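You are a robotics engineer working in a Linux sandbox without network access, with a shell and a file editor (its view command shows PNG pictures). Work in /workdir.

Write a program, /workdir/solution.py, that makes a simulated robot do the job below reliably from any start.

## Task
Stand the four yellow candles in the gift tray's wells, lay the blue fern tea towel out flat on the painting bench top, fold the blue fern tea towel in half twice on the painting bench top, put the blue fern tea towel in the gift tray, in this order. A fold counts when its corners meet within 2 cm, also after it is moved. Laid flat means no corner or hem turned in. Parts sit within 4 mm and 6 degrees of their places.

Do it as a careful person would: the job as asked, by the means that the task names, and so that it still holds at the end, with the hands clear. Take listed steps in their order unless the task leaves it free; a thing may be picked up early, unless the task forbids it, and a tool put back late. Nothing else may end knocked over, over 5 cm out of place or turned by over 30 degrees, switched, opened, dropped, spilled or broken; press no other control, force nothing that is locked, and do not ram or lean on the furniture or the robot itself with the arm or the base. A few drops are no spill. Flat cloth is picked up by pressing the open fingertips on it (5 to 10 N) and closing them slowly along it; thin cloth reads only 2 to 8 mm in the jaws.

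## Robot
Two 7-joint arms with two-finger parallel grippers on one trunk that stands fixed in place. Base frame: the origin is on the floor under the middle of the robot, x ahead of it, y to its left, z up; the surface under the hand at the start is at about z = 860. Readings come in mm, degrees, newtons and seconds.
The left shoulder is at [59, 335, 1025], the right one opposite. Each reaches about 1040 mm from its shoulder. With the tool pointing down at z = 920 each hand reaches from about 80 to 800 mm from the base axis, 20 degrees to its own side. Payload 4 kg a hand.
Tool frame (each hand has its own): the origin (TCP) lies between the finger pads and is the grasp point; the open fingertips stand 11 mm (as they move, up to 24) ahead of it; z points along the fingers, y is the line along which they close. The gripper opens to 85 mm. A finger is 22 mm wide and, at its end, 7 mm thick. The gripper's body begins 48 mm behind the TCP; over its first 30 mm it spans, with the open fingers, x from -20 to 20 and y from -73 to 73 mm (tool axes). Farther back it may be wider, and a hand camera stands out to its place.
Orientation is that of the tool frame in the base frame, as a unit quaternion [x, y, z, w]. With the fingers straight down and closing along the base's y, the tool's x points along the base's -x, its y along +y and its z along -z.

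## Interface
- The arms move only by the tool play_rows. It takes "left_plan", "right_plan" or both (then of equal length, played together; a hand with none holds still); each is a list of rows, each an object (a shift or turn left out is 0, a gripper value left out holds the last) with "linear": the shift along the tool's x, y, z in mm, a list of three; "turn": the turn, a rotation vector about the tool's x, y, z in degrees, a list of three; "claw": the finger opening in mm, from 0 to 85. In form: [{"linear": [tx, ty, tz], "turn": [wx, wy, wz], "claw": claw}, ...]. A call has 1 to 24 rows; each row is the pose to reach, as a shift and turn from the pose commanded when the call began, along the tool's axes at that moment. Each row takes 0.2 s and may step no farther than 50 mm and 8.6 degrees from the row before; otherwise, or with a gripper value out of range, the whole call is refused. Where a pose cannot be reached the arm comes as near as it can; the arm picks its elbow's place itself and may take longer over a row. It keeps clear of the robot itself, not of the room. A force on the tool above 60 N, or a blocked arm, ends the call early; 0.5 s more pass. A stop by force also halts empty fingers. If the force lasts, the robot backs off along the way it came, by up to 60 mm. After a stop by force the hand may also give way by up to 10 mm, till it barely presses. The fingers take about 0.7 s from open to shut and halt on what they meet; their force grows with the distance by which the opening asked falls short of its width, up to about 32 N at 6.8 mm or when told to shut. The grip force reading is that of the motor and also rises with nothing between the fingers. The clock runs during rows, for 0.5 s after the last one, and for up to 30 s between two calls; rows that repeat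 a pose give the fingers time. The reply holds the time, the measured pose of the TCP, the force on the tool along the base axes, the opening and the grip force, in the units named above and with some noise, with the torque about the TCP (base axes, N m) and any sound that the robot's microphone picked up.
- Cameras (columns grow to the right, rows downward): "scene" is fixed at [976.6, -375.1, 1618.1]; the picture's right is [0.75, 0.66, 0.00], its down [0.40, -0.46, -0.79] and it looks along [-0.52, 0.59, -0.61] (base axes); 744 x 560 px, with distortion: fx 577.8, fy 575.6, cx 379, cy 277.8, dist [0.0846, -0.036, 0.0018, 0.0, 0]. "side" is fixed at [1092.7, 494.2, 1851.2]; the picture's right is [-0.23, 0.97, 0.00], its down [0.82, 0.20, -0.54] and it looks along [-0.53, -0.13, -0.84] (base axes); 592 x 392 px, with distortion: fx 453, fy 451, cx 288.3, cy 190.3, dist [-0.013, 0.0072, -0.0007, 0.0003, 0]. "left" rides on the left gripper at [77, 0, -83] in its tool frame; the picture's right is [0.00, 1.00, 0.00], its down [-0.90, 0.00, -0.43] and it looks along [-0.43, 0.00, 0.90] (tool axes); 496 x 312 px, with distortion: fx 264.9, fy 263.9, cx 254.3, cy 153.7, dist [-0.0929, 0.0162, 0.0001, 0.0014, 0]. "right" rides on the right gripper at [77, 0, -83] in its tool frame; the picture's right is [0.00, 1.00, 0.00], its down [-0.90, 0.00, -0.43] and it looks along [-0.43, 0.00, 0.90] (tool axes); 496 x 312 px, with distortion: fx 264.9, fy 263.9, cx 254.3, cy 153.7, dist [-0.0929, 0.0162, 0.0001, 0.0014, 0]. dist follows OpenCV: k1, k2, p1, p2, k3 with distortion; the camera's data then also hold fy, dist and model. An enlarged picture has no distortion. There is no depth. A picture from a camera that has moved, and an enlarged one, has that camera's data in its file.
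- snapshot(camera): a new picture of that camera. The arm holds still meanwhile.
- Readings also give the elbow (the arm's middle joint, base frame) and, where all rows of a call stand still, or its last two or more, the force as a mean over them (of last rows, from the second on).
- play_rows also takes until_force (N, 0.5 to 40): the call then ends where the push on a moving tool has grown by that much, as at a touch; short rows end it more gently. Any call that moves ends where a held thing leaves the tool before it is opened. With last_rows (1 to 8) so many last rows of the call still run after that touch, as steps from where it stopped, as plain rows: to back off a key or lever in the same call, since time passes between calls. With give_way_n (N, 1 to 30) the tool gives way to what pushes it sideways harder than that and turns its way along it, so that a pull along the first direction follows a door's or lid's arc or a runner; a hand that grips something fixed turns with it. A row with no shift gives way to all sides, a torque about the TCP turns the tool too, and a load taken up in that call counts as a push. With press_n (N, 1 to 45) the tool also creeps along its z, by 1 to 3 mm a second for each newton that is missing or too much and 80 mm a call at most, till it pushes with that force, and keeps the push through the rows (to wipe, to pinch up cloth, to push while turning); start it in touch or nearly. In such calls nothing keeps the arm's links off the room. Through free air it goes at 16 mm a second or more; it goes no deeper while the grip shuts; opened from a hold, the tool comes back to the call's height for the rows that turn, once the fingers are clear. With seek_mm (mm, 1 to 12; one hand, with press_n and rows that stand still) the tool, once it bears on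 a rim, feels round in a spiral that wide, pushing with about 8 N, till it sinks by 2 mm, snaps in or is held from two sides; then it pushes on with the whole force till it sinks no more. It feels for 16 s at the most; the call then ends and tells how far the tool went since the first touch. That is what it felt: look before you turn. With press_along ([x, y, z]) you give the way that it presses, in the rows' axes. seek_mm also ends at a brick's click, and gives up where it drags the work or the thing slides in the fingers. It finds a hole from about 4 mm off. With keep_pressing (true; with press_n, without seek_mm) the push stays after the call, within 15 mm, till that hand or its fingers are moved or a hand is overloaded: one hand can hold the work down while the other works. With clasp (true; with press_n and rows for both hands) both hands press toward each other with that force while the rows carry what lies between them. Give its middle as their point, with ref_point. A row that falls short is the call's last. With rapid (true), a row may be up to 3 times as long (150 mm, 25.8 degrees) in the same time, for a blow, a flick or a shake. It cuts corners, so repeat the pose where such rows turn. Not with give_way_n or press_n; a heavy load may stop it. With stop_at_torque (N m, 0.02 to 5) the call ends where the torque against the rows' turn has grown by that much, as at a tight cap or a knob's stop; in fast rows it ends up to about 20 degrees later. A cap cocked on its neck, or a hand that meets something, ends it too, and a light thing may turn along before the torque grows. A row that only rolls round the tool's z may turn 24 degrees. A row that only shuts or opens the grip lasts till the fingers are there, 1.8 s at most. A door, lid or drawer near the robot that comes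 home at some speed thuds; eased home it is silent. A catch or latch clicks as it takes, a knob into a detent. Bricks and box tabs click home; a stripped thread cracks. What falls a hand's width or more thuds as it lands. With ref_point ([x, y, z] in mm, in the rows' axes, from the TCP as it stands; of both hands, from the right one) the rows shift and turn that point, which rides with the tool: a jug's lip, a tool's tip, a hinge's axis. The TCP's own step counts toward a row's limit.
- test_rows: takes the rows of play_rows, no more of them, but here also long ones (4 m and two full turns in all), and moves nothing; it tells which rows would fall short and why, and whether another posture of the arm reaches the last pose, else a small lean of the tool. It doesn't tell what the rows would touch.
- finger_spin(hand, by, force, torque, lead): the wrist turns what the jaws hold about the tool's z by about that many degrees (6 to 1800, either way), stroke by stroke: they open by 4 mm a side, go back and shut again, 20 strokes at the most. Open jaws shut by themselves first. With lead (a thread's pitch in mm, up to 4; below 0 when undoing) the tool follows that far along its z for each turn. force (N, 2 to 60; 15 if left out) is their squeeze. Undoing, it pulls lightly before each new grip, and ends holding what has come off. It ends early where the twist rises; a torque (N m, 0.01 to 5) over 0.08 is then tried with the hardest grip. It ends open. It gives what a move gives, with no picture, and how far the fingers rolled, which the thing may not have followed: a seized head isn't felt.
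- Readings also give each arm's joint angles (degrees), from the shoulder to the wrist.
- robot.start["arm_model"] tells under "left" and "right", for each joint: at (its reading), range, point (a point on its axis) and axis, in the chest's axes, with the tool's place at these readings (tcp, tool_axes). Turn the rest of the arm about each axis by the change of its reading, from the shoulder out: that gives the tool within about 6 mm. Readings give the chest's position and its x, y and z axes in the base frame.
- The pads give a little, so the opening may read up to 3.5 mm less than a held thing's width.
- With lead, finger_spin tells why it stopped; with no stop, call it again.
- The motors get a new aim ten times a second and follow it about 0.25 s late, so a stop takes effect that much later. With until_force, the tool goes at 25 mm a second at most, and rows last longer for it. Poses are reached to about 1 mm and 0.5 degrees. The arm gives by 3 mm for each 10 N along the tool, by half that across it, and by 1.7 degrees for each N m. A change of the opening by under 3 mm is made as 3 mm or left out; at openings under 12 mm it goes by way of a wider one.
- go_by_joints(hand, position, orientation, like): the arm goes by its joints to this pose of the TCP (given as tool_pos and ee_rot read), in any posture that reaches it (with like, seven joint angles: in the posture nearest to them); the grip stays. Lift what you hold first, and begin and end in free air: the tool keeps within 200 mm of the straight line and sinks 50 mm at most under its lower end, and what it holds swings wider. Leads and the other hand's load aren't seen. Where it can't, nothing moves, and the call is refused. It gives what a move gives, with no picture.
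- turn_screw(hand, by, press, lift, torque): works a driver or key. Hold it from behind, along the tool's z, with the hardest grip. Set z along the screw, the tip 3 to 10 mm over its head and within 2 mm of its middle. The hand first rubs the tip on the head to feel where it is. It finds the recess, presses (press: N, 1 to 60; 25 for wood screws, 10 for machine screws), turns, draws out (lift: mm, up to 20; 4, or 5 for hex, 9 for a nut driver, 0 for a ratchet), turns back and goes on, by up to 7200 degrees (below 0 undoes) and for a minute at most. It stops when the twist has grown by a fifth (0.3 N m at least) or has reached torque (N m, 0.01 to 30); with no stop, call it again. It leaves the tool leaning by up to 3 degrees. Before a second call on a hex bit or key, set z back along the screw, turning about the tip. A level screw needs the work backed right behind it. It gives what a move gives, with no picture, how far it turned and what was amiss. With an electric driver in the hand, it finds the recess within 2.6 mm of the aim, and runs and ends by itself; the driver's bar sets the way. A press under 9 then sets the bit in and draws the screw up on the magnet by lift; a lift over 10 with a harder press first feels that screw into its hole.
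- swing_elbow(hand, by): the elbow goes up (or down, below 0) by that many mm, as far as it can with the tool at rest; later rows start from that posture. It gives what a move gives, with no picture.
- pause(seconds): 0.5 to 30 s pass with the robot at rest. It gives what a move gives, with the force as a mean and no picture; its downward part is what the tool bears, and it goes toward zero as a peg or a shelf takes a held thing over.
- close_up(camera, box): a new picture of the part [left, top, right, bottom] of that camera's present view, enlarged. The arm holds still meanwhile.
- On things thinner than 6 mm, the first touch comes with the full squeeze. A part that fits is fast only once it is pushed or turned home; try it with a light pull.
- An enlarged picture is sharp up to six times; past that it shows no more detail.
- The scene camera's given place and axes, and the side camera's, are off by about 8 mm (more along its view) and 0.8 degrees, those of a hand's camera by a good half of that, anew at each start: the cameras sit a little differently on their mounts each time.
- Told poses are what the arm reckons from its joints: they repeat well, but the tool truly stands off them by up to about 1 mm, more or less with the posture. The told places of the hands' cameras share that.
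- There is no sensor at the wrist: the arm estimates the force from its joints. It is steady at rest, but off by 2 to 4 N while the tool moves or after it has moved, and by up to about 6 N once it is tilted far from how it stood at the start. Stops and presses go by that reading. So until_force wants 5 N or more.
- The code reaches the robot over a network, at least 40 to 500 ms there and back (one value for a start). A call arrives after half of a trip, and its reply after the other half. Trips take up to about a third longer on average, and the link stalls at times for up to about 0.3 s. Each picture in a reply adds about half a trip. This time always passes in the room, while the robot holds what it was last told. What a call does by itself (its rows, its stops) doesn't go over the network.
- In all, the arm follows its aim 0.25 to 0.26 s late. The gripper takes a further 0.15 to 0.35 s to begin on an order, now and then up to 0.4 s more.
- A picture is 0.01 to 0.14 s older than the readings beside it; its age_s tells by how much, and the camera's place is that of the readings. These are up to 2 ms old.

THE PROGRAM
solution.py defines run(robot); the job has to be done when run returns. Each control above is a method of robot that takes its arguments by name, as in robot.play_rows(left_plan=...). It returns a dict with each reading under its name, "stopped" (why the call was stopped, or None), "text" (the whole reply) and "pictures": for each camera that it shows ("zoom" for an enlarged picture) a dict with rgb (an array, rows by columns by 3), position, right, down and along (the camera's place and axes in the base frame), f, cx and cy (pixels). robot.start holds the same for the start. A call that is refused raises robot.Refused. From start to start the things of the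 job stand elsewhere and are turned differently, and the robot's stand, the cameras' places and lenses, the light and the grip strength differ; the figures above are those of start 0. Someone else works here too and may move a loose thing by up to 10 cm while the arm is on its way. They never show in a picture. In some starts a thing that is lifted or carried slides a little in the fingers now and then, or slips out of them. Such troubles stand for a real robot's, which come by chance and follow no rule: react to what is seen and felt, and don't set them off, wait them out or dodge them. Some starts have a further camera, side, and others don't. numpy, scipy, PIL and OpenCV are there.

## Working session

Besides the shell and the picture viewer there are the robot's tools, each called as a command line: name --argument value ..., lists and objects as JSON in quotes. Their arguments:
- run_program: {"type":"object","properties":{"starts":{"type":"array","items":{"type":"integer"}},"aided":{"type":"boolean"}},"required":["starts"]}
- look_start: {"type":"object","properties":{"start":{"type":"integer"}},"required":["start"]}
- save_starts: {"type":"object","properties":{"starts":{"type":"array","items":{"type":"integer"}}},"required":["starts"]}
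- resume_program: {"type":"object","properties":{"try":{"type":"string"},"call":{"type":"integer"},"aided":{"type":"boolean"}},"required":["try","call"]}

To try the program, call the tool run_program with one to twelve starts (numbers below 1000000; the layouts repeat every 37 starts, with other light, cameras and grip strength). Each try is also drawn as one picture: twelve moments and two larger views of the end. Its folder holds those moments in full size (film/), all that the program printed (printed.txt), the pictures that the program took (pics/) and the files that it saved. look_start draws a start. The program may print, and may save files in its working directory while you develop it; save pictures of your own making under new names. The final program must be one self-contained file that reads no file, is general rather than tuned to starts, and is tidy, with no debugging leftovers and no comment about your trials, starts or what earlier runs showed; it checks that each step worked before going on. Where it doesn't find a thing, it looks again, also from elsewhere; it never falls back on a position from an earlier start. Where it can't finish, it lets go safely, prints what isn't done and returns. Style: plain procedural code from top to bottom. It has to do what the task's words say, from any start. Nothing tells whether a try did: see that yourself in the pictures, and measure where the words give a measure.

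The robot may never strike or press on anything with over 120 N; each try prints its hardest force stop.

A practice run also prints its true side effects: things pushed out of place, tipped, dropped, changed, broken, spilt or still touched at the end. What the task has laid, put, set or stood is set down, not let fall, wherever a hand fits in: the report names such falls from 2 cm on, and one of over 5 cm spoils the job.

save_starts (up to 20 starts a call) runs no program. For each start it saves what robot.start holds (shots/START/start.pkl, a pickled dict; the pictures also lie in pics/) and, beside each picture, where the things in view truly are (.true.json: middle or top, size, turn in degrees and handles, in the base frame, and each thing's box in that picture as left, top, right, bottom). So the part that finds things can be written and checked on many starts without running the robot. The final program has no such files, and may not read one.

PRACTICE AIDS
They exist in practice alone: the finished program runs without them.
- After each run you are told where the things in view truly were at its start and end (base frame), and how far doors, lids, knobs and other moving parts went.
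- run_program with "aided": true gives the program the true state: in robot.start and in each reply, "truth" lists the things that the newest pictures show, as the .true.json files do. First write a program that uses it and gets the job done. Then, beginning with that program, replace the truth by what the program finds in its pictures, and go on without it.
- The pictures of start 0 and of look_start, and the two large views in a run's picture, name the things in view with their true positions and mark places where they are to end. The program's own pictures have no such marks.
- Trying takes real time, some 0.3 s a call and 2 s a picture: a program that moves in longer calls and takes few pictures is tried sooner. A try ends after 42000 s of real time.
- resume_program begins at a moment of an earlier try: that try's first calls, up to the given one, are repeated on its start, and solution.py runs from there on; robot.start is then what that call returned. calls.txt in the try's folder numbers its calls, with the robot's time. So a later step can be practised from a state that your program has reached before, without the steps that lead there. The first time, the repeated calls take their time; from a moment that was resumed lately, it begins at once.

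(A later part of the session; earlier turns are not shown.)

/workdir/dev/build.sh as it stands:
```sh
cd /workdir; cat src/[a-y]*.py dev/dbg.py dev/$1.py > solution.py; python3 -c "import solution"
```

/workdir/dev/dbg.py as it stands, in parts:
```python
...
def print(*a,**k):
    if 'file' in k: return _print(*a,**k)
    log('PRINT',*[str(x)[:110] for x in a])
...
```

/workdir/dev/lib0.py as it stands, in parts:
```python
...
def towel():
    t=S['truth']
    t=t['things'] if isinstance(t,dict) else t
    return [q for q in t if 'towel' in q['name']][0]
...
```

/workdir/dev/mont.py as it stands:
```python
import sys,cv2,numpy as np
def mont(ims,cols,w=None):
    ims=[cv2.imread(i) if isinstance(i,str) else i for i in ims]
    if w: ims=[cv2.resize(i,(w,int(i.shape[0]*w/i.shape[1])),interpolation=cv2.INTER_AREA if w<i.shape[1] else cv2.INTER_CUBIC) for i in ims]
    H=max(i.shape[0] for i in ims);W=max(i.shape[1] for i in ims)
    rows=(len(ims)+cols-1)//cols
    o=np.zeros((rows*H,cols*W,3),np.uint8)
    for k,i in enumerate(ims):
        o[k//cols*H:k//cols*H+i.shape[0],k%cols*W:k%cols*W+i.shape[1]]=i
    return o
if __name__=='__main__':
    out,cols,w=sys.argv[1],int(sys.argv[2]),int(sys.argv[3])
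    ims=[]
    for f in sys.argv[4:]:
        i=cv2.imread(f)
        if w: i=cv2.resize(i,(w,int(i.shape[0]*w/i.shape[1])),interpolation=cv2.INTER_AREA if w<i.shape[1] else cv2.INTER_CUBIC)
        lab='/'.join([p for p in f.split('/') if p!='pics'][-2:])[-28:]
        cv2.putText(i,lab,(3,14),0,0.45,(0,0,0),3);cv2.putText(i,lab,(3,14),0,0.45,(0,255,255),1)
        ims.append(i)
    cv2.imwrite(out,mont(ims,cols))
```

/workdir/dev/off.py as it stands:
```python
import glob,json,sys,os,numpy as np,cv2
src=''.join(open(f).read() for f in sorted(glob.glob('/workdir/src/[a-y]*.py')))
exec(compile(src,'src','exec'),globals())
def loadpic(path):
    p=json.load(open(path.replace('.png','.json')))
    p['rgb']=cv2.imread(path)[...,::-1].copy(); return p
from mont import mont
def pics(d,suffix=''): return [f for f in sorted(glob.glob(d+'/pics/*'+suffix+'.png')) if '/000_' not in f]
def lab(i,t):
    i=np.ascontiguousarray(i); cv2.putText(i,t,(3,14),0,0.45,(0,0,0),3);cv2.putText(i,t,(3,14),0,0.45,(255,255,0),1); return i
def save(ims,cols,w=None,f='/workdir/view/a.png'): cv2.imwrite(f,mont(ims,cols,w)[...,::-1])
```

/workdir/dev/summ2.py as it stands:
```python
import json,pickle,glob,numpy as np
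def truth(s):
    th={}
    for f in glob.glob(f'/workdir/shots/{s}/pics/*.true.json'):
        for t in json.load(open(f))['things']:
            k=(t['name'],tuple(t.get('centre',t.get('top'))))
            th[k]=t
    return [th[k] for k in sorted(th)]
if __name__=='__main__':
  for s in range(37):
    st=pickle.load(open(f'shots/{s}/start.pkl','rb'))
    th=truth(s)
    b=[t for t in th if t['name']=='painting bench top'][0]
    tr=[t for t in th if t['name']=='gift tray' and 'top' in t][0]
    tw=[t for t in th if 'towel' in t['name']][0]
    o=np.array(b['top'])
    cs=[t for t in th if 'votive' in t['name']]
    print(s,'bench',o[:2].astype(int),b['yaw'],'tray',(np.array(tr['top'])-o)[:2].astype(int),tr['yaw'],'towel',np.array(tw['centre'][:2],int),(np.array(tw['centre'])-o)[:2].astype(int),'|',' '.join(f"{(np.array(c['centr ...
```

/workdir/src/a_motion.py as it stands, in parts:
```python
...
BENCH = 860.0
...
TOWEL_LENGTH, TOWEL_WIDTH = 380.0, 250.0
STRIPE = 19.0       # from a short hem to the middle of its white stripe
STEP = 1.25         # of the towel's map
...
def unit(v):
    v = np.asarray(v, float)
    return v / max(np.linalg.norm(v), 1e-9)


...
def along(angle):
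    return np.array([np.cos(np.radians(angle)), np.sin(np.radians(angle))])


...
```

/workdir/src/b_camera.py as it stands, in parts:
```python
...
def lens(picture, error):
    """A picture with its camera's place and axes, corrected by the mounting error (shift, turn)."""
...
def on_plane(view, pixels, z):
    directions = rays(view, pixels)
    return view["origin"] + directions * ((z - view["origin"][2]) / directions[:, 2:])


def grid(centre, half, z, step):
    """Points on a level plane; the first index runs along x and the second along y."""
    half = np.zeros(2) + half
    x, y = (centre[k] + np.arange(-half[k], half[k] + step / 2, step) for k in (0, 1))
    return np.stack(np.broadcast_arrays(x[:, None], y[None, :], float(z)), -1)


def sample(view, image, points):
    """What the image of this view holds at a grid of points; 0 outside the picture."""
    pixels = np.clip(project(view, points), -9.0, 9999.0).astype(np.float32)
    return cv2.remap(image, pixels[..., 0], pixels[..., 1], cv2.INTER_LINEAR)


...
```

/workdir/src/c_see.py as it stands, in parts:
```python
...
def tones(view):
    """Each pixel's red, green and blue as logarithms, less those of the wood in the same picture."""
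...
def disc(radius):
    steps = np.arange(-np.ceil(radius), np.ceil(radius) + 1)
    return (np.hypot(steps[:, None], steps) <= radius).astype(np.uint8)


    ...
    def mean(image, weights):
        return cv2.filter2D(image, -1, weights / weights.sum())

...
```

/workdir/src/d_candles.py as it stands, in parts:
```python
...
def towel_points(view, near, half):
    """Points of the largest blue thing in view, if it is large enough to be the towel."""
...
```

```bash
cd /workdir; sh dev/build.sh e8; cat runs/009_start31/log.txt | cut -c1-220 | head -60; ls runs/009_start31 runs/009_start31/pics | head -80
```

```text
[5.0/6] pinch {'right': ([516.0, 60.0], 9, 0)} 36
[10.7/28] pinched | r [517.8, 62.1, 863.2] F[-0.4, -2.0, 7.7] gap 3.9 gf 20.9
[15.6/55] opened | r [545.4, 223.6, 859.6] F[0.4, -1.6, -0.3] gap 54.9 gf 0.1
[18.4/63] corners [[422, -12, 862], [601, 88, 866], [567, 273, 866], [387, 124, 861]] open 0.38 top 917.0
[18.4/63] pinch {'left': ([555.0, 254.0], 58, 0), 'right': ([581.0, 98.0], 333, 0)} 34
[24.5/80] pinched | l [555.7, 253.8, 861.5] F[-1.5, 1.8, 6.8] gap 2.0 gf 20.8 | r [581.9, 98.4, 861.8] F[-0.1, -2.3, 6.8] gap 9.2 gf 20.3
[27.3/96] up None | l [408.6, 207.2, 1116.8] F[-0.3, -5.9, -0.8] gap 2.0 gf 20.9 | r [407.8, -106.7, 1116.8] F[0.5, 4.3, 1.3] gap 2.0 gf 21.0
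[28.5/100] W 335 | l [408.5, 212.0, 1120.9] F[0.2, -16.0, -1.6] gap 2.0 gf 20.6 | r [409.7, -112.4, 1120.8] F[-0.9, 13.6, 2.2] gap 2.5 gf 21.1
[29.7/105] W 345 | l [411.3, 221.9, 1120.0] F[-0.8, -18.0, -1.0] gap 2.0 gf 20.8 | r [410.0, -121.4, 1120.2] F[0.4, 15.5, 2.4] gap 2.0 gf 20.9
[30.9/111] W 355 | l [408.7, 223.8, 1120.5] F[-0.4, -23.8, -1.4] gap 2.5 gf 21.3 | r [409.6, -123.6, 1119.7] F[0.6, 22.4, 3.0] gap 2.5 gf 21.1
[35.5/130] laid None | l [575.1, 221.9, 863.6] F[-1.3, -21.5, -0.9] gap 2.5 gf 20.5 | r [574.4, -125.5, 866.3] F[-1.4, 22.0, 4.2] gap 2.5 gf 21.1
[35.5/134] corners [[361, -161, 862], [589, -128, 861], [584, 229, 880], [344, 217, 861]] open 0.89 top 890.0
[38.4/145] opened | l [576.3, 239.4, 858.2] F[-1.7, 1.2, -1.3] gap 60.5 gf 0.0 | r [576.4, -143.6, 859.6] F[0.0, -0.6, 0.8] gap 59.9 gf 0.2
[42.1/153] corners [[391, -145, 862], [635, -84, 866], [588, 261, 861], [341, 230, 861]] open 0.95 top 877.0
[42.1/153] FOLD1 var 1
[42.1/153] pinch {'left': ([580.0, 237.0], 11, 0), 'right': ([619.0, -65.0], 11, 0)} 30
[47.7/172] pinched | l [580.7, 234.4, 861.5] F[-1.7, -0.9, 7.3] gap 2.0 gf 20.8 | r [620.4, -62.8, 866.8] F[0.1, -1.4, 7.7] gap 1.7 gf 20.5
[52.1/202] folded | l [355.6, 209.3, 863.4] F[-0.4, -4.2, 5.4] gap 1.1 gf 20.7 | r [396.5, -119.8, 864.6] F[-1.5, 4.2, 6.2] gap 1.7 gf 21.1
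[52.1/202] corners [[387, -148, 861], [405, -129, 863], [367, 219, 863], [338, 228, 861]] open 0.45 top 876.0
[52.1/204] corners [[387, -148, 861], [405, -129, 863], [367, 219, 863], [338, 228, 861]] open 0.45 top 876.0
[54.9/220] opened | l [354.8, 211.4, 861.9] F[-1.8, -0.1, 1.5] gap 44.8 gf 0.0 | r [397.7, -121.7, 861.5] F[-1.4, -0.8, 2.0] gap 45.1 gf 0.1
[57.5/228] corners [[388, -149, 861], [414, -137, 864], [364, 216, 864], [339, 222, 861]] open 0.45 top 875.0
[57.5/228] FOLD2 var 1
[57.5/228] pinch {'right': ([454.0, -128.0], 8, 0)} 40
[62.6/246] pinched | r [454.2, -126.8, 861.7] F[0.0, 0.6, 7.1] gap 3.6 gf 21.1
[65.4/267] corners [[405, -5, 980], [398, 15, 1012], [372, 202, 864], [346, 209, 861]] open 0.25 top 1021.0
[68.1/284] corners [[379, 160, 885], [374, 225, 875], [366, 207, 865], [349, 208, 861]] open 0.22 top 894.0
[70.9/298] opened | r [409.6, 199.7, 867.7] F[-0.2, 0.6, 1.3] gap 49.6 gf 0.0
[74.1/307] corners [[350, 224, 875], [372, 227, 863], [365, 208, 864], [349, 208, 861]] open 0.24 top 884.0
runs/009_start31:
calls.txt
film
film.png
log.txt
pics
printed.txt
solution.py

runs/009_start31/pics:
000_left.json
000_left.png
000_right.json
000_right.png
000_scene.json
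000_scene.png
000_side.json
000_side.png
011_right.json
011_right.png
022_scene.json
022_scene.png
026_right.json
026_right.png
030_left.json
030_left.png
031_right.json
031_right.png
033_zoom.json
033_zoom.png
037_right.json
037_right.png
041_right.json
041_right.png
043_zoom.json
043_zoom.png
046_zoom.json
046_zoom.png
050_right.json
050_right.png
```

run_program --starts '[0,1,19,27]' --aided true

```text
start 0: the program ran to its end; ended at 170 s after 103 calls; force stops 0; side effects: none; picture: runs/012_start0/film.png
truly, at the start (base frame, mm): beeswax votive middle [327.0, 510.0, 878.0], turned 180.0 degrees; beeswax votive middle [416.0, 607.0, 898.0], turned -109.0 degrees; beeswax votive middle [465.0, 499.0, 877.0], turned -6.0 degrees; beeswax votive middle [542.0, 595.0, 898.0], turned -90.0 degrees; blue fern tea towel middle [425.0, 0.0, 880.0], its own corners [[314.0, -100.0, 863.0], [456.0, -58.0, 861.0], [541.0, 36.0, 868.0], [397.0, 70.0, 861.0]], 30% lying open; painting bench top top [740.0, 650.0, 860.0], turned -90.0 degrees; gift tray top [445.0, 797.0, 872.0], turned -90.0 degrees; wooden palette middle [680.0, -30.0, 862.0], turned -86.0 degrees; glass muller middle [730.0, 150.0, 910.0], turned 90.0 degrees; wet green brush middle [730.0, -221.0, 865.0], turned -89.0 degrees
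truly, at the end (base frame, mm): beeswax votive middle [475.0, 676.0, 902.0], turned -56.0 degrees; beeswax votive middle [416.0, 677.0, 902.0], turned -109.0 degrees; beeswax votive middle [359.0, 676.0, 902.0], turned 43.0 degrees; beeswax votive middle [532.0, 677.0, 902.0], turned -90.0 degrees; blue fern tea towel middle [425.0, 0.0, 880.0], its own corners [[314.0, -100.0, 863.0], [456.0, -58.0, 861.0], [541.0, 36.0, 868.0], [397.0, 70.0, 861.0]], 30% lying open; painting bench top top [740.0, 650.0, 860.0], turned -90.0 degrees; gift tray top [445.0, 797.0, 872.0], turned -90.0 degrees; gift tray middle [445.0, 770.0, 881.0], turned -90.0 degrees; gift parts board middle [445.0, 730.0, 864.0], turned -90.0 degrees

start 1: the program ran to its end; ended at 188 s after 100 calls; force stops 0; side effects: none; picture: runs/012_start1/film.png
truly, at the start (base frame, mm): beeswax votive middle [398.0, -155.0, 898.0], turned -90.0 degrees; beeswax votive middle [461.0, -189.0, 898.0], turned 91.0 degrees; beeswax votive middle [528.0, -155.0, 898.0], turned -90.0 degrees; beeswax votive middle [598.0, -247.0, 877.0], turned 6.0 degrees; blue fern tea towel middle [489.0, -724.0, 879.0], its own corners [[371.0, -814.0, 862.0], [522.0, -774.0, 861.0], [620.0, -722.0, 861.0], [423.0, -663.0, 863.0]], 32% lying open; painting bench top top [790.0, -100.0, 860.0], turned -90.0 degrees; gift tray top [495.0, 47.0, 872.0], turned -90.0 degrees; gift tray middle [495.0, 20.0, 881.0], turned -90.0 degrees; gift parts board middle [495.0, -20.0, 864.0], turned -90.0 degrees
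truly, at the end (base frame, mm): beeswax votive middle [410.0, -72.0, 902.0], turned -69.0 degrees; beeswax votive middle [468.0, -72.0, 902.0], turned 90.0 degrees; beeswax votive middle [526.0, -72.0, 902.0], turned -90.0 degrees; beeswax votive middle [584.0, -72.0, 902.0], turned 121.0 degrees; blue fern tea towel middle [489.0, -724.0, 879.0], its own corners [[371.0, -814.0, 862.0], [522.0, -774.0, 861.0], [620.0, -722.0, 861.0], [423.0, -663.0, 863.0]], 32% lying open; painting bench top top [790.0, -100.0, 860.0], turned -90.0 degrees; gift tray top [496.0, 47.0, 872.0], turned -90.0 degrees; gift tray middle [496.0, 20.0, 881.0], turned -90.0 degrees; gift parts board middle [495.0, -20.0, 864.0], turned -90.0 degrees

start 19: the program ran to its end; ended at 177 s after 111 calls; force stops 0; side effects: none; picture: runs/012_start19/film.png
truly, at the start (base frame, mm): beeswax votive middle [473.0, 113.0, 898.0], turned 131.0 degrees; beeswax votive middle [549.0, 54.0, 877.0], turned 3.0 degrees; beeswax votive middle [625.0, 120.0, 898.0], turned 98.0 degrees; beeswax votive middle [699.0, 59.0, 877.0], turned 4.0 degrees; blue fern tea towel middle [582.0, -415.0, 882.0], its own corners [[530.0, -513.0, 867.0], [616.0, -485.0, 861.0], [681.0, -407.0, 876.0], [531.0, -413.0, 863.0]], 24% lying open; painting bench top top [890.0, 200.0, 860.0], turned -90.0 degrees; gift tray top [595.0, 347.0, 872.0], turned -90.0 degrees; gift parts board middle [595.0, 280.0, 864.0], turned -90.0 degrees; gift tray middle [595.0, 320.0, 881.0], turned -90.0 degrees
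truly, at the end (base frame, mm): beeswax votive middle [509.0, 231.0, 902.0], turned 131.0 degrees; beeswax votive middle [683.0, 231.0, 902.0], turned 94.0 degrees; beeswax votive middle [625.0, 232.0, 902.0], turned 99.0 degrees; beeswax votive middle [566.0, 231.0, 902.0], turned 57.0 degrees; blue fern tea towel middle [582.0, -415.0, 882.0], its own corners [[530.0, -513.0, 867.0], [616.0, -485.0, 861.0], [681.0, -407.0, 876.0], [531.0, -413.0, 863.0]], 24% lying open; painting bench top top [890.0, 200.0, 860.0], turned -90.0 degrees; gift tray top [595.0, 350.0, 872.0], turned -90.0 degrees; gift tray middle [595.0, 323.0, 881.0], turned -90.0 degrees; gift parts board middle [595.0, 280.0, 864.0], turned -90.0 degrees

start 27: the program ran to its end; ended at 138 s after 86 calls; force stops 0; side effects: none; picture: runs/012_start27/film.png
truly, at the start (base frame, mm): beeswax votive middle [490.0, 69.0, 898.0], turned -142.0 degrees; beeswax votive middle [553.0, 73.0, 898.0], turned -45.0 degrees; beeswax votive middle [622.0, 75.0, 898.0], turned 96.0 degrees; beeswax votive middle [692.0, 95.0, 898.0], turned -90.0 degrees; blue fern tea towel middle [593.0, -397.0, 879.0], its own corners [[509.0, -492.0, 880.0], [625.0, -468.0, 861.0], [745.0, -396.0, 861.0], [578.0, -311.0, 871.0]], 27% lying open; painting bench top top [890.0, 150.0, 860.0], turned -90.0 degrees; gift tray top [595.0, 297.0, 872.0], turned -90.0 degrees
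truly, at the end (base frame, mm): beeswax votive middle [508.0, 175.0, 902.0], turned -142.0 degrees; beeswax votive middle [566.0, 176.0, 902.0], turned -45.0 degrees; beeswax votive middle [624.0, 176.0, 902.0], turned 100.0 degrees; beeswax votive middle [682.0, 176.0, 902.0], turned -89.0 degrees; blue fern tea towel middle [593.0, -397.0, 879.0], its own corners [[509.0, -492.0, 880.0], [625.0, -468.0, 861.0], [745.0, -396.0, 861.0], [578.0, -311.0, 871.0]], 27% lying open; painting bench top top [890.0, 150.0, 860.0], turned -90.0 degrees; gift tray top [595.0, 296.0, 872.0], turned -90.0 degrees; gift tray middle [595.0, 269.0, 881.0], turned -90.0 degrees; gift parts board middle [595.0, 230.0, 864.0], turned -90.0 degrees
```

```bash
cd /workdir; grep -hE "PRINT|STOP|SHORT" runs/012_*/log.txt | cut -c1-200; grep -E "touch_down|put_in_well|wells" runs/012_start19/log.txt | cut -c1-170 | head -40
```

```text
[36.5/103] PRINT Beginning a candle again: the candle has been moved
[147.3/532] PRINT Beginning a candle again: the candle has been moved
[68.9/221] STOP stopped in row 4 (left hand): the held thing left the tool; the commanded pose is now the 
[68.9/221] PRINT Beginning a candle again: stopped in row 4 (left hand): the held thing left the tool; the commanded pose is now the measured one
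[25.6/65] wells [[507.4, 228.2], [565.4, 228.2], [623.4, 228.2], [681.4, 228.2]] [ True  True  True  True]
[39.3/122] touch_down -> 898.00
[40.5/128] put_in_well -> None
[43.9/138] wells [[507.4, 229.8], [565.4, 229.8], [623.9, 229.2], [681.4, 229.8]] [ True  True False  True]
[59.3/201] touch_down -> 898.50
[60.9/206] put_in_well -> None
[63.6/216] wells [[507.0, 229.1], [565.5, 230.1], [624.0, 229.1], [681.5, 230.1]] [False  True False  True]
[72.8/243] touch_down -> 858.41
[84.2/295] touch_down -> 899.08
[104.5/375] touch_down -> 909.70
[108.2/392] touch_down -> 909.70
[112.8/410] touch_down -> 897.70
[114.1/415] put_in_well -> None
[117.6/427] wells [[505.5, 236.6], [564.0, 235.1], [622.5, 233.6], [681.5, 231.6]] [False False False  True]
[127.3/457] touch_down -> 857.44
[138.4/503] touch_down -> 900.30
[150.8/546] wells [[505.9, 230.8], [564.4, 230.8], [622.9, 230.8], [681.4, 231.8]] [False False False  True]
[164.8/604] touch_down -> 916.30
[168.0/619] touch_down -> 918.20
[172.3/633] touch_down -> 906.20
[173.4/639] put_in_well -> None
[176.9/647] wells [[504.6, 230.5], [563.1, 229.0], [621.6, 227.5], [680.1, 226.0]] [False False False False]
```

View /workdir/runs/009_start31/film.png

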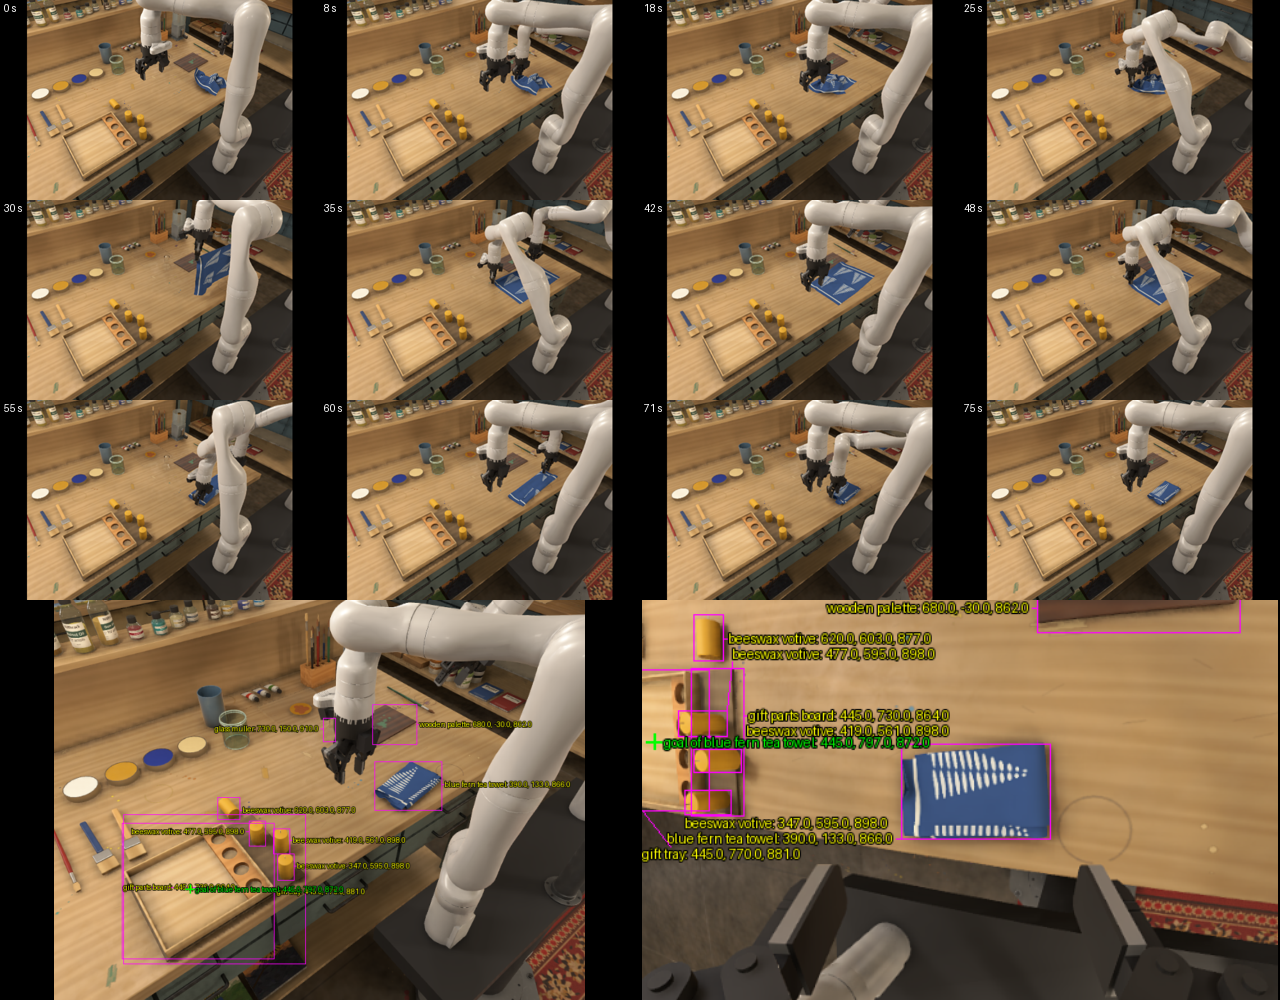

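```bash
cd /workdir; python3 - <<'E'
import sys; sys.path.insert(0,'dev')
from summ2 import truth
o=[]
for s in range(37):
    b=[t for t in truth(s) if t['name']=='painting bench top'][0]['top']
    o.append('%d:(%d,%d)'%(s,b[0],b[1]))
print(' '.join(o))
E
grep -B6 -A3 "has been moved" runs/012_start*/log.txt | grep -E "find_candle|true|PRINT" | cut -c1-260; ls runs/008_start1/pics runs/010_start2/pics | grep png | tr '\n' ' '; cat runs/008_start1/log.txt | cut -c1-200
```

```text
0:(740,650) 1:(790,-100) 2:(790,200) 3:(840,-50) 4:(790,700) 5:(890,250) 6:(790,250) 7:(890,200) 8:(890,200) 9:(840,300) 10:(790,150) 11:(790,300) 12:(740,250) 13:(840,200) 14:(840,350) 15:(790,500) 16:(790,100) 17:(790,300) 18:(740,250) 19:(890,200) 20:(840,350) 21:(790,400) 22:(890,150) 23:(840,250) 24:(840,250) 25:(840,150) 26:(740,650) 27:(890,150) 28:(740,200) 29:(790,300) 30:(790,400) 31:(740,650) 32:(840,350) 33:(840,350) 34:(840,250) 35:(790,300) 36:(790,300)
runs/012_start1/log.txt-[31.0/84] true [([398.0, -155.0, 898.0], 0), ([461.0, -189.0, 898.0], 0), ([528.0, -155.0, 898.0], 0), ([598.0, -247.0, 877.0], 90)]
runs/012_start1/log.txt-[34.5/94] find_candle -> ([398.6, -154.0, 894.0],[0.0, 0.0, 1.0])
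runs/012_start1/log.txt:[36.5/103] PRINT Beginning a candle again: the candle has been moved
runs/012_start19/log.txt-[145.8/527] find_candle -> ([548.6, 3.1, 894.0],[0.0, 0.0, 1.0])
runs/012_start19/log.txt:[147.3/532] PRINT Beginning a candle again: the candle has been moved
000_left.png 000_right.png 000_scene.png 000_side.png 004_right.png 008_right.png 014_right.png 020_left.png 021_right.png 027_scene.png 029_scene.png 033_right.png 000_left.png 000_right.png 000_scene.png 000_side.png 004_left.png 005_right.png 007_left.png 008_right.png 011_left.png 012_right.png 014_left.png 015_right.png 018_left.png 019_zoom.png 021_zoom.png 024_zoom.png 026_zoom.png 028_zoom.png 031_zoom.png [7.2/14] corners [[371, -814, 862], [522, -774, 861], [620, -722, 861], [423, -663, 863]] open 0.32 top 924.0
[7.2/14] right pinch [ 596. -722.] yaw 1 lean 0 var 0 gap 40
[10.5/20] down None | r [596.5, -721.7, 862.0] F[0.4, 0.1, 0.2] gap 40.3 gf 0.0
[12.2/29]   rows | r [597.1, -721.7, 861.7] F[0.2, 0.3, 7.0] gap 2.3 gf 23.7
[14.2/42] lifted None | r [594.5, -722.7, 924.2] F[0.5, -0.1, -1.6] gap 2.3 gf 23.6
[22.4/78] corners [[470, -605, 862], [693, -530, 861], [633, -208, 866], [509, -405, 861]] open 0.71 top 899.0
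[22.4/78] left pinch [ 625. -231.] yaw -88 lean 27 var 0 gap 40
[22.4/78] right pinch [ 675. -514.] yaw 317 lean 0 var 0 gap 40
[28.7/94] down None | l [623.8, -240.4, 869.8] F[1.0, -1.3, 1.6] gap 39.6 gf 0.1 | r [673.6, -515.2, 863.8] F[0.8, 0.4, -2.0] gap 40.3 gf 0.1
[31.2/110]   rows | l [624.4, -240.8, 867.4] F[0.0, -0.6, 6.4] gap 2.0 gf 23.6
[33.0/123]   rows | r [675.8, -516.4, 862.7] F[-0.6, 0.3, 8.7] gap 1.7 gf 23.5
[35.3/142] lifted the right hand fell short | l [625.3, -237.7, 924.7] F[1.1, -0.7, 0.7] gap 2.0 gf 23.8 | r [674.4, -512.7, 921.8] F[-0.1, -0.1, -0.3] gap 1.7 gf 24.0
[39.5/173] up None | l [460.3, -263.9, 1121.1] F[-0.1, -0.6, 0.4] gap 2.0 gf 23.3 | r [459.5, -535.1, 1119.7] F[1.8, 0.8, -0.5] gap 1.7 gf 23.7
[41.4/187] STOP stopped in row 1 (left hand): the force on the tool changed by as much as was asked; the c
[41.4/187] taut stopped in row 1 (left hand): the force on the tool changed by as much as was asked; the commanded pose now lies on the row's line, as far along as the tool got | l [460.3, -251.9, 112
[41.4/191] corners [[474, -572, 906], [479, -573, 1112], [454, -262, 1144], [503, -297, 921]] open 0.14 top 1144.0
[46.6/241] laid None | l [634.3, -255.9, 868.0] F[1.2, -0.5, 1.5] gap 2.0 gf 23.6 | r [635.6, -543.0, 868.3] F[-0.3, 0.3, -1.3] gap 1.7 gf 23.8
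[46.6/245] corners [[440, -579, 862], [655, -568, 862], [626, -268, 892], [452, -208, 866]] open 0.79 top 892.0
[55.0/270] corners [[446, -581, 862], [660, -560, 861], [635, -218, 865], [454, -207, 865]] open 0.82 top 898.0
```

```bash
cd /workdir; grep -A4 "has been moved" runs/012_start1/log.txt runs/012_start19/log.txt | grep -E "true|loose" | cut -c1-260; grep -n "snapshot" runs/012_start1/calls.txt | head -12 | cut -c1-100; ls runs/012_start1/pics | grep png | tr '\n' ' '
```

```text
runs/012_start1/log.txt-[41.6/119] true [([432.0, -130.0, 898.0], 0), ([461.0, -189.0, 898.0], 0), ([528.0, -155.0, 898.0], 0), ([598.0, -247.0, 877.0], 90)]
runs/012_start19/log.txt-[150.8/546] true [([509.0, 231.0, 902.0], 0), ([481.0, -73.0, 890.0], 0), ([625.0, 231.0, 902.0], 0), ([566.0, 231.0, 902.0], 0)]
3:3 7.4 s snapshot
4:4 8.2 s snapshot
7:7 15.5 s snapshot
9:9 18.5 s snapshot
11:11 21.7 s snapshot
13:13 25.5 s snapshot
15:15 31.3 s snapshot
19:19 36.8 s snapshot
23:23 42.1 s snapshot
27:27 47.4 s snapshot
41:41 73.8 s snapshot
45:45 79.2 s snapshot
000_left.png 000_right.png 000_scene.png 000_side.png 004_left.png 005_right.png 009_right.png 012_right.png 014_right.png 017_right.png 020_right.png 022_zoom.png 025_right.png 030_right.png 032_zoom.png 035_right.png 040_zoom.png 053_right.png 056_zoom.png 058_right.png 063_zoom.png 077_right.png 079_zoom.png 081_right.png 086_zoom.png 094_right.png 096_zoom.png 099_right.png 113_zoom.png 115_right.png 120_zoom.png 127_right.png 
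```

```bash
cd /workdir; sed -i 's/^STRIPE = 19.0 /STRIPE = 20.5 /' src/a_motion.py
cat > src/e_cloth.py <<'E'


# ---------------------------------------------------------------- seeing the towel

def towel_map(view, near, half, level=BENCH + 2.0):
    """The towel seen from straight above: the points of the map, where the cloth is, and where it is white."""
    points = grid(near, half, level, STEP)
    red, _, blue = tones(view)
    cool, light = sample(view, blue - red, points), sample(view, red + 3.0, points) - 3.0
    sure = cv2.morphologyEx((cool > 0.95).astype(np.uint8), cv2.MORPH_CLOSE, disc(8.0 / STEP))
    blobs = ndimage.label(sure)[0]
    sure = (sure > 0) & (blobs == np.bincount(blobs[sure > 0], minlength=1).argmax())
    rim = cv2.dilate(sure.astype(np.uint8), disc(2.5 / STEP)) > 0
    cloth = ndimage.binary_fill_holes(rim & (cool > 0.7) | rim & (cool > 0.3) & (light > -0.2) | sure & (cool > 0.3))
    return {"points": points[..., :2], "cloth": cloth, "white": cloth & (cool < 1.0) & (light > -0.5)}


def towel_corners(towel):
    """Corners that lie clear on the bench, best first, each told by its square outline and the hem's stripe.

    A corner holds its place, the ways along its long and its short hem, and a score up to 1."""
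    points, cloth, white = towel["points"][::2, ::2], towel["cloth"], towel["white"]
    kinds = [cv2.blur(kind.astype(np.float32), (2, 2))[::2, ::2] for kind in (cloth & ~white, white, ~cloth)]
    patches = [(0, 3.0, 12.0, 3.0, 24.0, 1.0), (1, STRIPE - 2.2, STRIPE + 2.2, 3.0, 26.0, 1.0),
               (0, STRIPE + 8.0, STRIPE + 19.0, 4.0, 26.0, 1.0), (2, -11.0, -3.0, -3.0, 24.0, 0.8), (2, -3.0, 34.0, -11.0, -3.0, 0.8)]
    offsets = grid((0.0, 0.0), 50.0, 0.0, 2 * STEP)[..., :2]
    best, ways = np.zeros(points.shape[:2], np.float32), np.zeros(points.shape + (2,))
    for angle in np.arange(0.0, 360.0, 10.0):
        for turn in (-90.0, 90.0):
            u, v = offsets @ along(angle), offsets @ along(angle + turn)
            score = 1.0
            for kind, u0, u1, v0, v1, weight in patches:
                patch = ((u >= u0) & (u <= u1) & (v >= v0) & (v <= v1)).astype(np.float32)
                score = score * (1.0 - weight + weight * cv2.filter2D(kinds[kind], -1, patch / patch.sum()))
            ways[score > best] = along(angle), along(angle + turn)
            best = np.maximum(best, score)
    corners = []
    while best.max() > 0.2 and len(corners) < 6:
        peak = np.unravel_index(best.argmax(), best.shape)
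        corners.append(dict(sharpened(towel, points[peak], *ways[peak]), score=float(best[peak])))
        best[np.linalg.norm(points - points[peak], axis=2) < 48.0] = 0.0
    return corners


def sharpened(towel, place, long, short):
    """A corner with its hems turned to agree with the stripe, and its place at the very tip of the cloth."""
    offsets = towel["points"] - place
    u, v = offsets @ long, offsets @ short
    stripe = offsets[towel["white"] & (np.abs(u - STRIPE) < 11.0) & (v > 0.0) & (v < 42.0)]
    if len(stripe) > 30:
        way = np.linalg.eigh(np.cov(stripe.T))[1][:, 1]
        short = way * np.sign(way @ short)
        long = unit(long - (long @ short) * short)
    near = offsets[towel["cloth"] & (np.hypot(u, v) < 12.0)]
    depth = near @ unit(long + short)
    return {"place": place + near[depth < depth.min() + 1.5].mean(0) - 2.0 * unit(long + short), "long": long, "short": short}
E
cat > dev/k2.py <<'E'
exec(open('/workdir/dev/off.py').read())
import time
def draw(tw_,cs,view,tag,true=None,lines=()):
    pts=tw_['points']; P=np.concatenate([pts,np.full(pts.shape[:2]+(1,),BENCH+2)],-1)
    im=sample(view,view['rgb'],P).copy()
    e=tw_['cloth']^ndimage.binary_erosion(tw_['cloth']); im[e]=(255,0,255)
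    im=np.ascontiguousarray(im[::-1,::-1]); H,W=im.shape[:2]
    px=lambda p:(int(W-1-(p[1]-pts[0,0,1])/STEP),int(H-1-(p[0]-pts[0,0,0])/STEP))
    for c in cs:
        cv2.line(im,px(c['place']),px(c['place']+35*c['long']),(255,0,0),1); cv2.line(im,px(c['place']),px(c['place']+25*c['short']),(0,255,0),1)
        cv2.putText(im,'%.2f'%c['score'],px(c['place']-14*(c['long']+c['short'])+[0,20]),0,0.45,(0,0,0),1)
    if true is not None:
        for k,q in enumerate(true): cv2.circle(im,px(q),3,(255,255,0),1)
    return lab(im,tag)
if __name__=='__main__':
    ims=[]
    for f in sys.argv[1:]:
        v=lens(loadpic(f),np.zeros(6))
        c=towel_points(v,on_plane(v,[[250,110]],BENCH)[0],400).mean(0)
        t=time.time(); m=towel_map(v,c,(190,230)); cs=towel_corners(m); t=time.time()-t
        ims.append(draw(m,cs,v,f.split('/')[1][:11]+' %.1fs'%t))
    save(ims,4)
E
python3 dev/k2.py $(for d in runs/009_*; do ls $d/pics/*_right.png | sed -n 2p; done) $(for d in runs/008_start{1,2,36,10}; do ls $d/pics/*_right.png | sed -n 2p; done)
```

```text
Traceback (most recent call last):
  File "/workdir/dev/k2.py", line 20, in <module>
    t=time.time(); m=towel_map(v,c,(190,230)); cs=towel_corners(m); t=time.time()-t
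                                                  ~~~~~~~~~~~~~^^^
  File "src", line 782, in towel_corners
  File "src", line 798, in sharpened
ValueError: zero-size array to reduction operation minimum which has no identity
```

View /workdir/view/a.png

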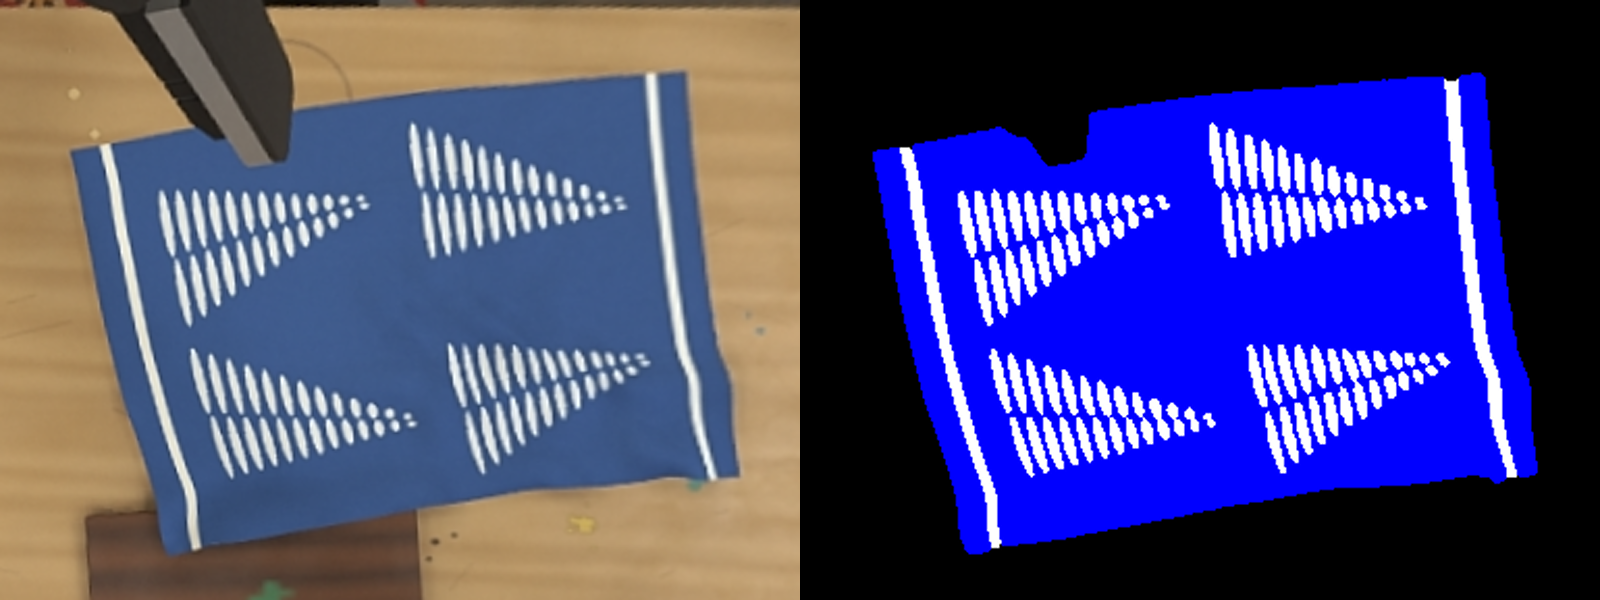

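```bash
cd /workdir; sed -i 's|cv2.filter2D(kinds\[kind\], -1, patch / patch.sum()))|cv2.filter2D(kinds[kind], -1, patch / patch.sum(), borderType=0))|' src/e_cloth.py
python3 dev/k2.py $(for d in runs/009_*; do ls $d/pics/*_right.png | sed -n 2p; done) $(for d in runs/008_start{1,2,36,10}; do ls $d/pics/*_right.png | sed -n 2p; done)
```

```text
Traceback (most recent call last):
  File "/workdir/dev/k2.py", line 20, in <module>
    t=time.time(); m=towel_map(v,c,(190,230)); cs=towel_corners(m); t=time.time()-t
                                                  ~~~~~~~~~~~~~^^^
  File "src", line 782, in towel_corners
  File "src", line 798, in sharpened
ValueError: zero-size array to reduction operation minimum which has no identity
```

View /workdir/view/a.png

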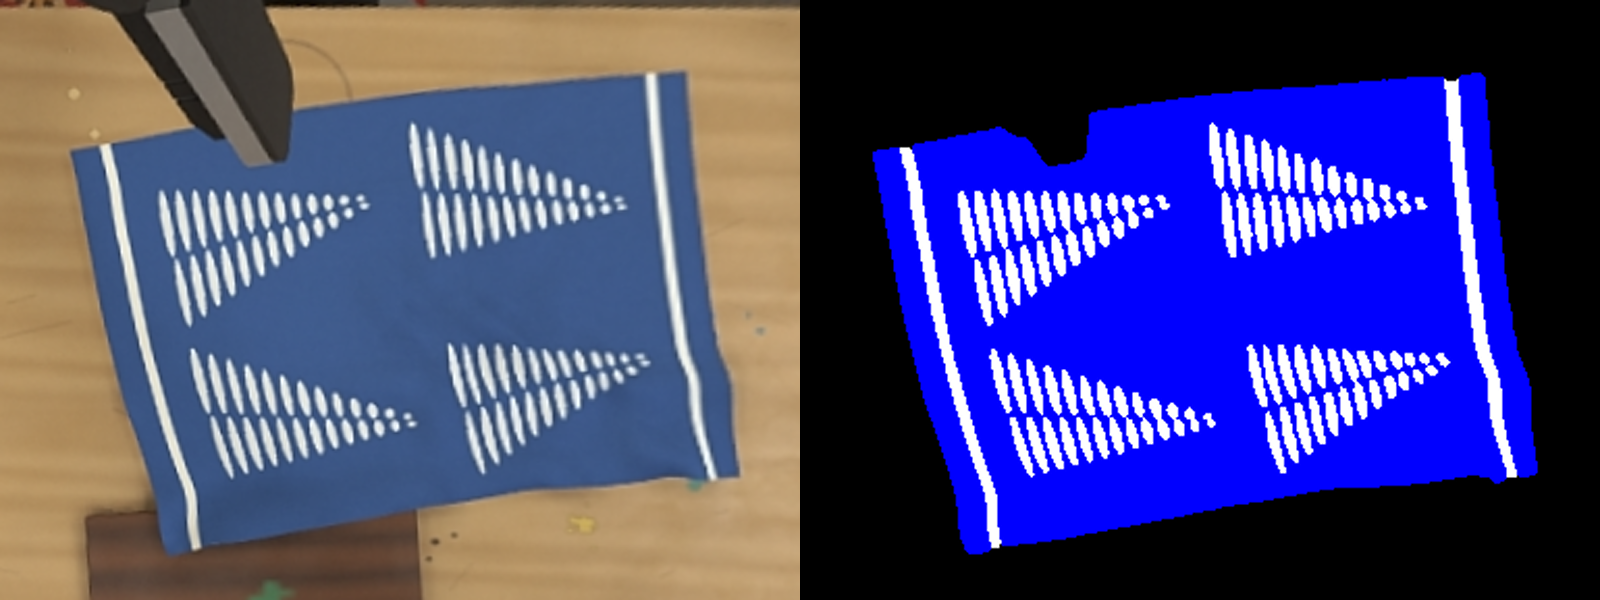

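```bash
cd /workdir; python3 - <<'E'
s=open('src/e_cloth.py').read()
s=s.replace('''    near = offsets[towel["cloth"] & (np.hypot(u, v) < 12.0)]
''','''    distance = np.hypot(u, v)
    near = offsets[towel["cloth"] & (distance < distance[towel["cloth"]].min() + 12.0)]
''')
open('src/e_cloth.py','w').write(s)
E
python3 dev/k2.py $(for d in runs/009_*; do ls $d/pics/*_right.png | sed -n 2p; done) $(for d in runs/008_start{1,2,36,10}; do ls $d/pics/*_right.png | sed -n 2p; done) && echo ok
```

```text
ok
```

View /workdir/view/a.png

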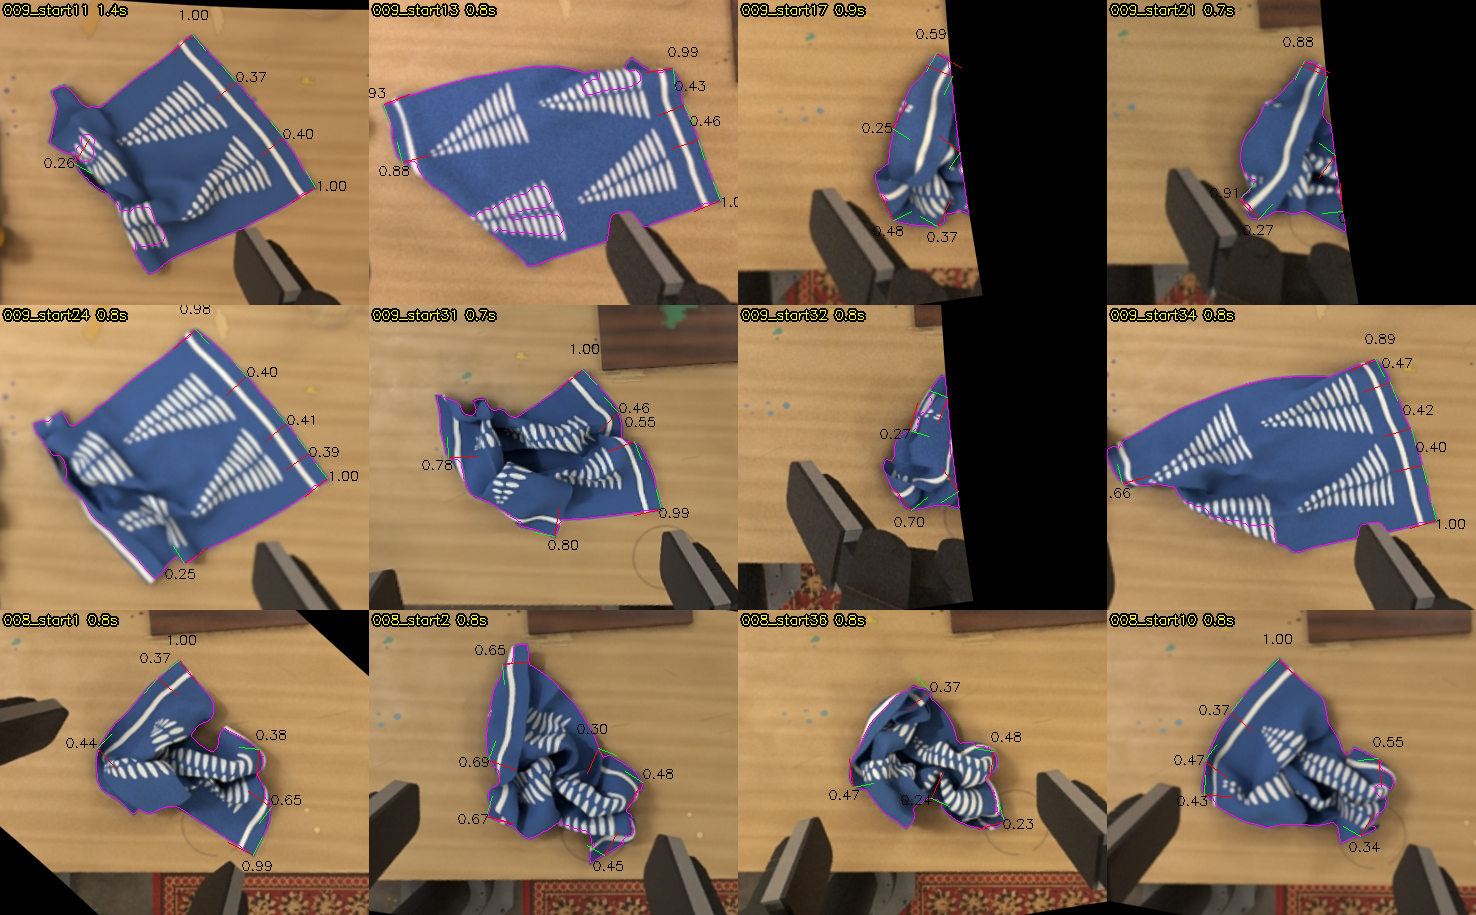

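```bash
cd /workdir; for s in 11 13 21 24 34; do echo == $s; sed -n '/FOLD1/,$p' runs/009_start$s/log.txt | grep -vE "^\S+ (pinch |opened)" | cut -c1-150 | uniq | head -7; done; grep -h "" runs/009_start31/calls.txt | sed -n 1,3p
```

```text
== 11
[79.0/254] FOLD1 var 0
[82.9/259] STOP stopped in row 11 (left hand): the arm was blocked (arm near the other arm); the commanded
[85.0/263] pinched | l [593.2, 206.5, 949.8] F[-1.0, -1.1, 0.4] gap 0.0 gf 30.0 | r [441.8, 189.5, 956.3] F[-0.3, -0.6, -0.5] gap 0.0 gf 28.8
[88.5/271] folded | l [567.0, 185.1, 954.3] F[0.4, -1.7, 0.3] gap 0.0 gf 29.8 | r [454.1, 144.2, 959.1] F[-0.9, -1.3, -1.4] gap 0.0 gf 29.7
[88.5/271] corners [[480, 9, 863], [456, 211, 861], [623, 201, 861], [398, 191, 867]] open 0.3 top 913.0
[88.5/273] corners [[480, 9, 863], [456, 211, 861], [623, 201, 861], [398, 191, 867]] open 0.3 top 913.0
[94.7/284] corners [[480, 9, 863], [456, 211, 861], [623, 201, 861], [398, 191, 867]] open 0.3 top 913.0
== 13
[78.7/323] FOLD1 var 1
[83.6/330] pinched | l [577.5, 113.7, 952.4] F[-4.8, 7.3, 1.1] gap 0.0 gf 28.7 | r [579.3, 11.7, 961.5] F[3.7, -6.2, 1.2] gap 0.0 gf 26.9
[84.8/334] STOP stopped in row 1 (left hand): the arm was blocked (hand on the other arm); the commanded p
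[84.8/334] folded | l [577.8, 113.0, 952.3] F[-0.5, -0.1, 0.0] gap 0.0 gf 28.8 | r [579.0, 12.4, 961.2] F[0.8, 0.8, 0.9] gap 0.0 gf 27.2
[84.8/334] corners [[554, -61, 863], [599, 45, 861], [601, 83, 881], [559, 35, 878]] open 0.26 top 926.0
[84.8/336] corners [[554, -61, 863], [599, 45, 861], [601, 83, 881], [559, 35, 878]] open 0.26 top 926.0
[91.0/346] corners [[554, -61, 863], [599, 45, 861], [601, 83, 881], [559, 35, 878]] open 0.26 top 926.0
== 21
[73.0/160] FOLD1 var 3
[78.8/168] STOP stopped in row 21 (right hand): the arm was blocked (hand on the other arm); the commanded
[81.2/172] pinched | l [526.4, -244.8, 958.4] F[-2.6, 1.9, 2.0] gap 0.0 gf 33.3 | r [520.2, -390.2, 947.4] F[0.8, 1.8, -0.6] gap 0.0 gf 32.6
[84.5/180] STOP stopped in row 5 (left hand): the arm was blocked (hand on the other arm); the commanded p
[84.5/180] folded | l [554.5, -226.5, 957.1] F[1.5, -0.5, 1.9] gap 0.0 gf 32.6 | r [527.3, -334.9, 910.2] F[3.5, -1.0, -0.8] gap 0.0 gf 32.9
[84.5/180] corners [[363, -313, 862], [506, -311, 861], [557, -309, 861], [592, -109, 862]] open 0.36 top 910.0
[84.5/183] corners [[363, -313, 862], [506, -311, 861], [557, -309, 861], [592, -109, 862]] open 0.36 top 910.0
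== 24
[85.7/397] FOLD1 var 0
[94.6/435] pinched | l [465.4, -324.9, 862.9] F[-0.3, 2.3, 7.2] gap 0.0 gf 19.8 | r [563.2, -308.5, 864.0] F[0.7, 3.2, 6.5] gap 4.1 gf 23.1
[98.6/472] folded | l [450.5, -315.7, 935.5] F[-1.7, -0.1, 0.1] gap 0.0 gf 19.2 | r [568.8, -299.1, 949.5] F[1.1, 4.5, 1.1] gap 4.1 gf 23.6
[98.6/472] corners [[550, -240, 872], [571, -311, 952], [480, -325, 863], [416, -246, 861]] open 0.32 top 964.0
[98.6/476] corners [[550, -240, 872], [571, -311, 952], [480, -325, 863], [416, -246, 861]] open 0.32 top 965.0
[102.8/487] corners [[550, -240, 874], [546, -337, 876], [480, -325, 862], [416, -246, 861]] open 0.33 top 897.0
[102.8/487] FOLD2 var 0
== 34
[72.4/266] FOLD1 var 3
[77.2/273] pinched | l [644.6, 105.6, 900.7] F[1.9, 1.2, 0.8] gap 0.0 gf 17.0 | r [661.9, -202.5, 904.9] F[-1.1, -0.7, 1.3] gap 0.0 gf 18.8
[79.3/279] folded | l [644.6, 104.1, 901.3] F[-0.1, 1.9, 1.3] gap 0.0 gf 18.1 | r [628.1, -103.2, 904.9] F[-1.2, -0.7, 0.5] gap 0.0 gf 18.3
[79.3/279] corners [[571, 69, 861], [559, 106, 861], [665, 110, 875], [436, 130, 876]] open 0.21 top 900.0
[79.3/281] corners [[571, 69, 861], [559, 106, 861], [665, 110, 875], [436, 130, 876]] open 0.21 top 900.0
[82.7/287] corners [[571, 69, 861], [559, 106, 861], [665, 110, 875], [436, 130, 876]] open 0.21 top 900.0
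[82.7/287] FOLD2 var 1
1 3.1 s play_rows
2 5.0 s play_rows
3 7.5 s play_rows
```

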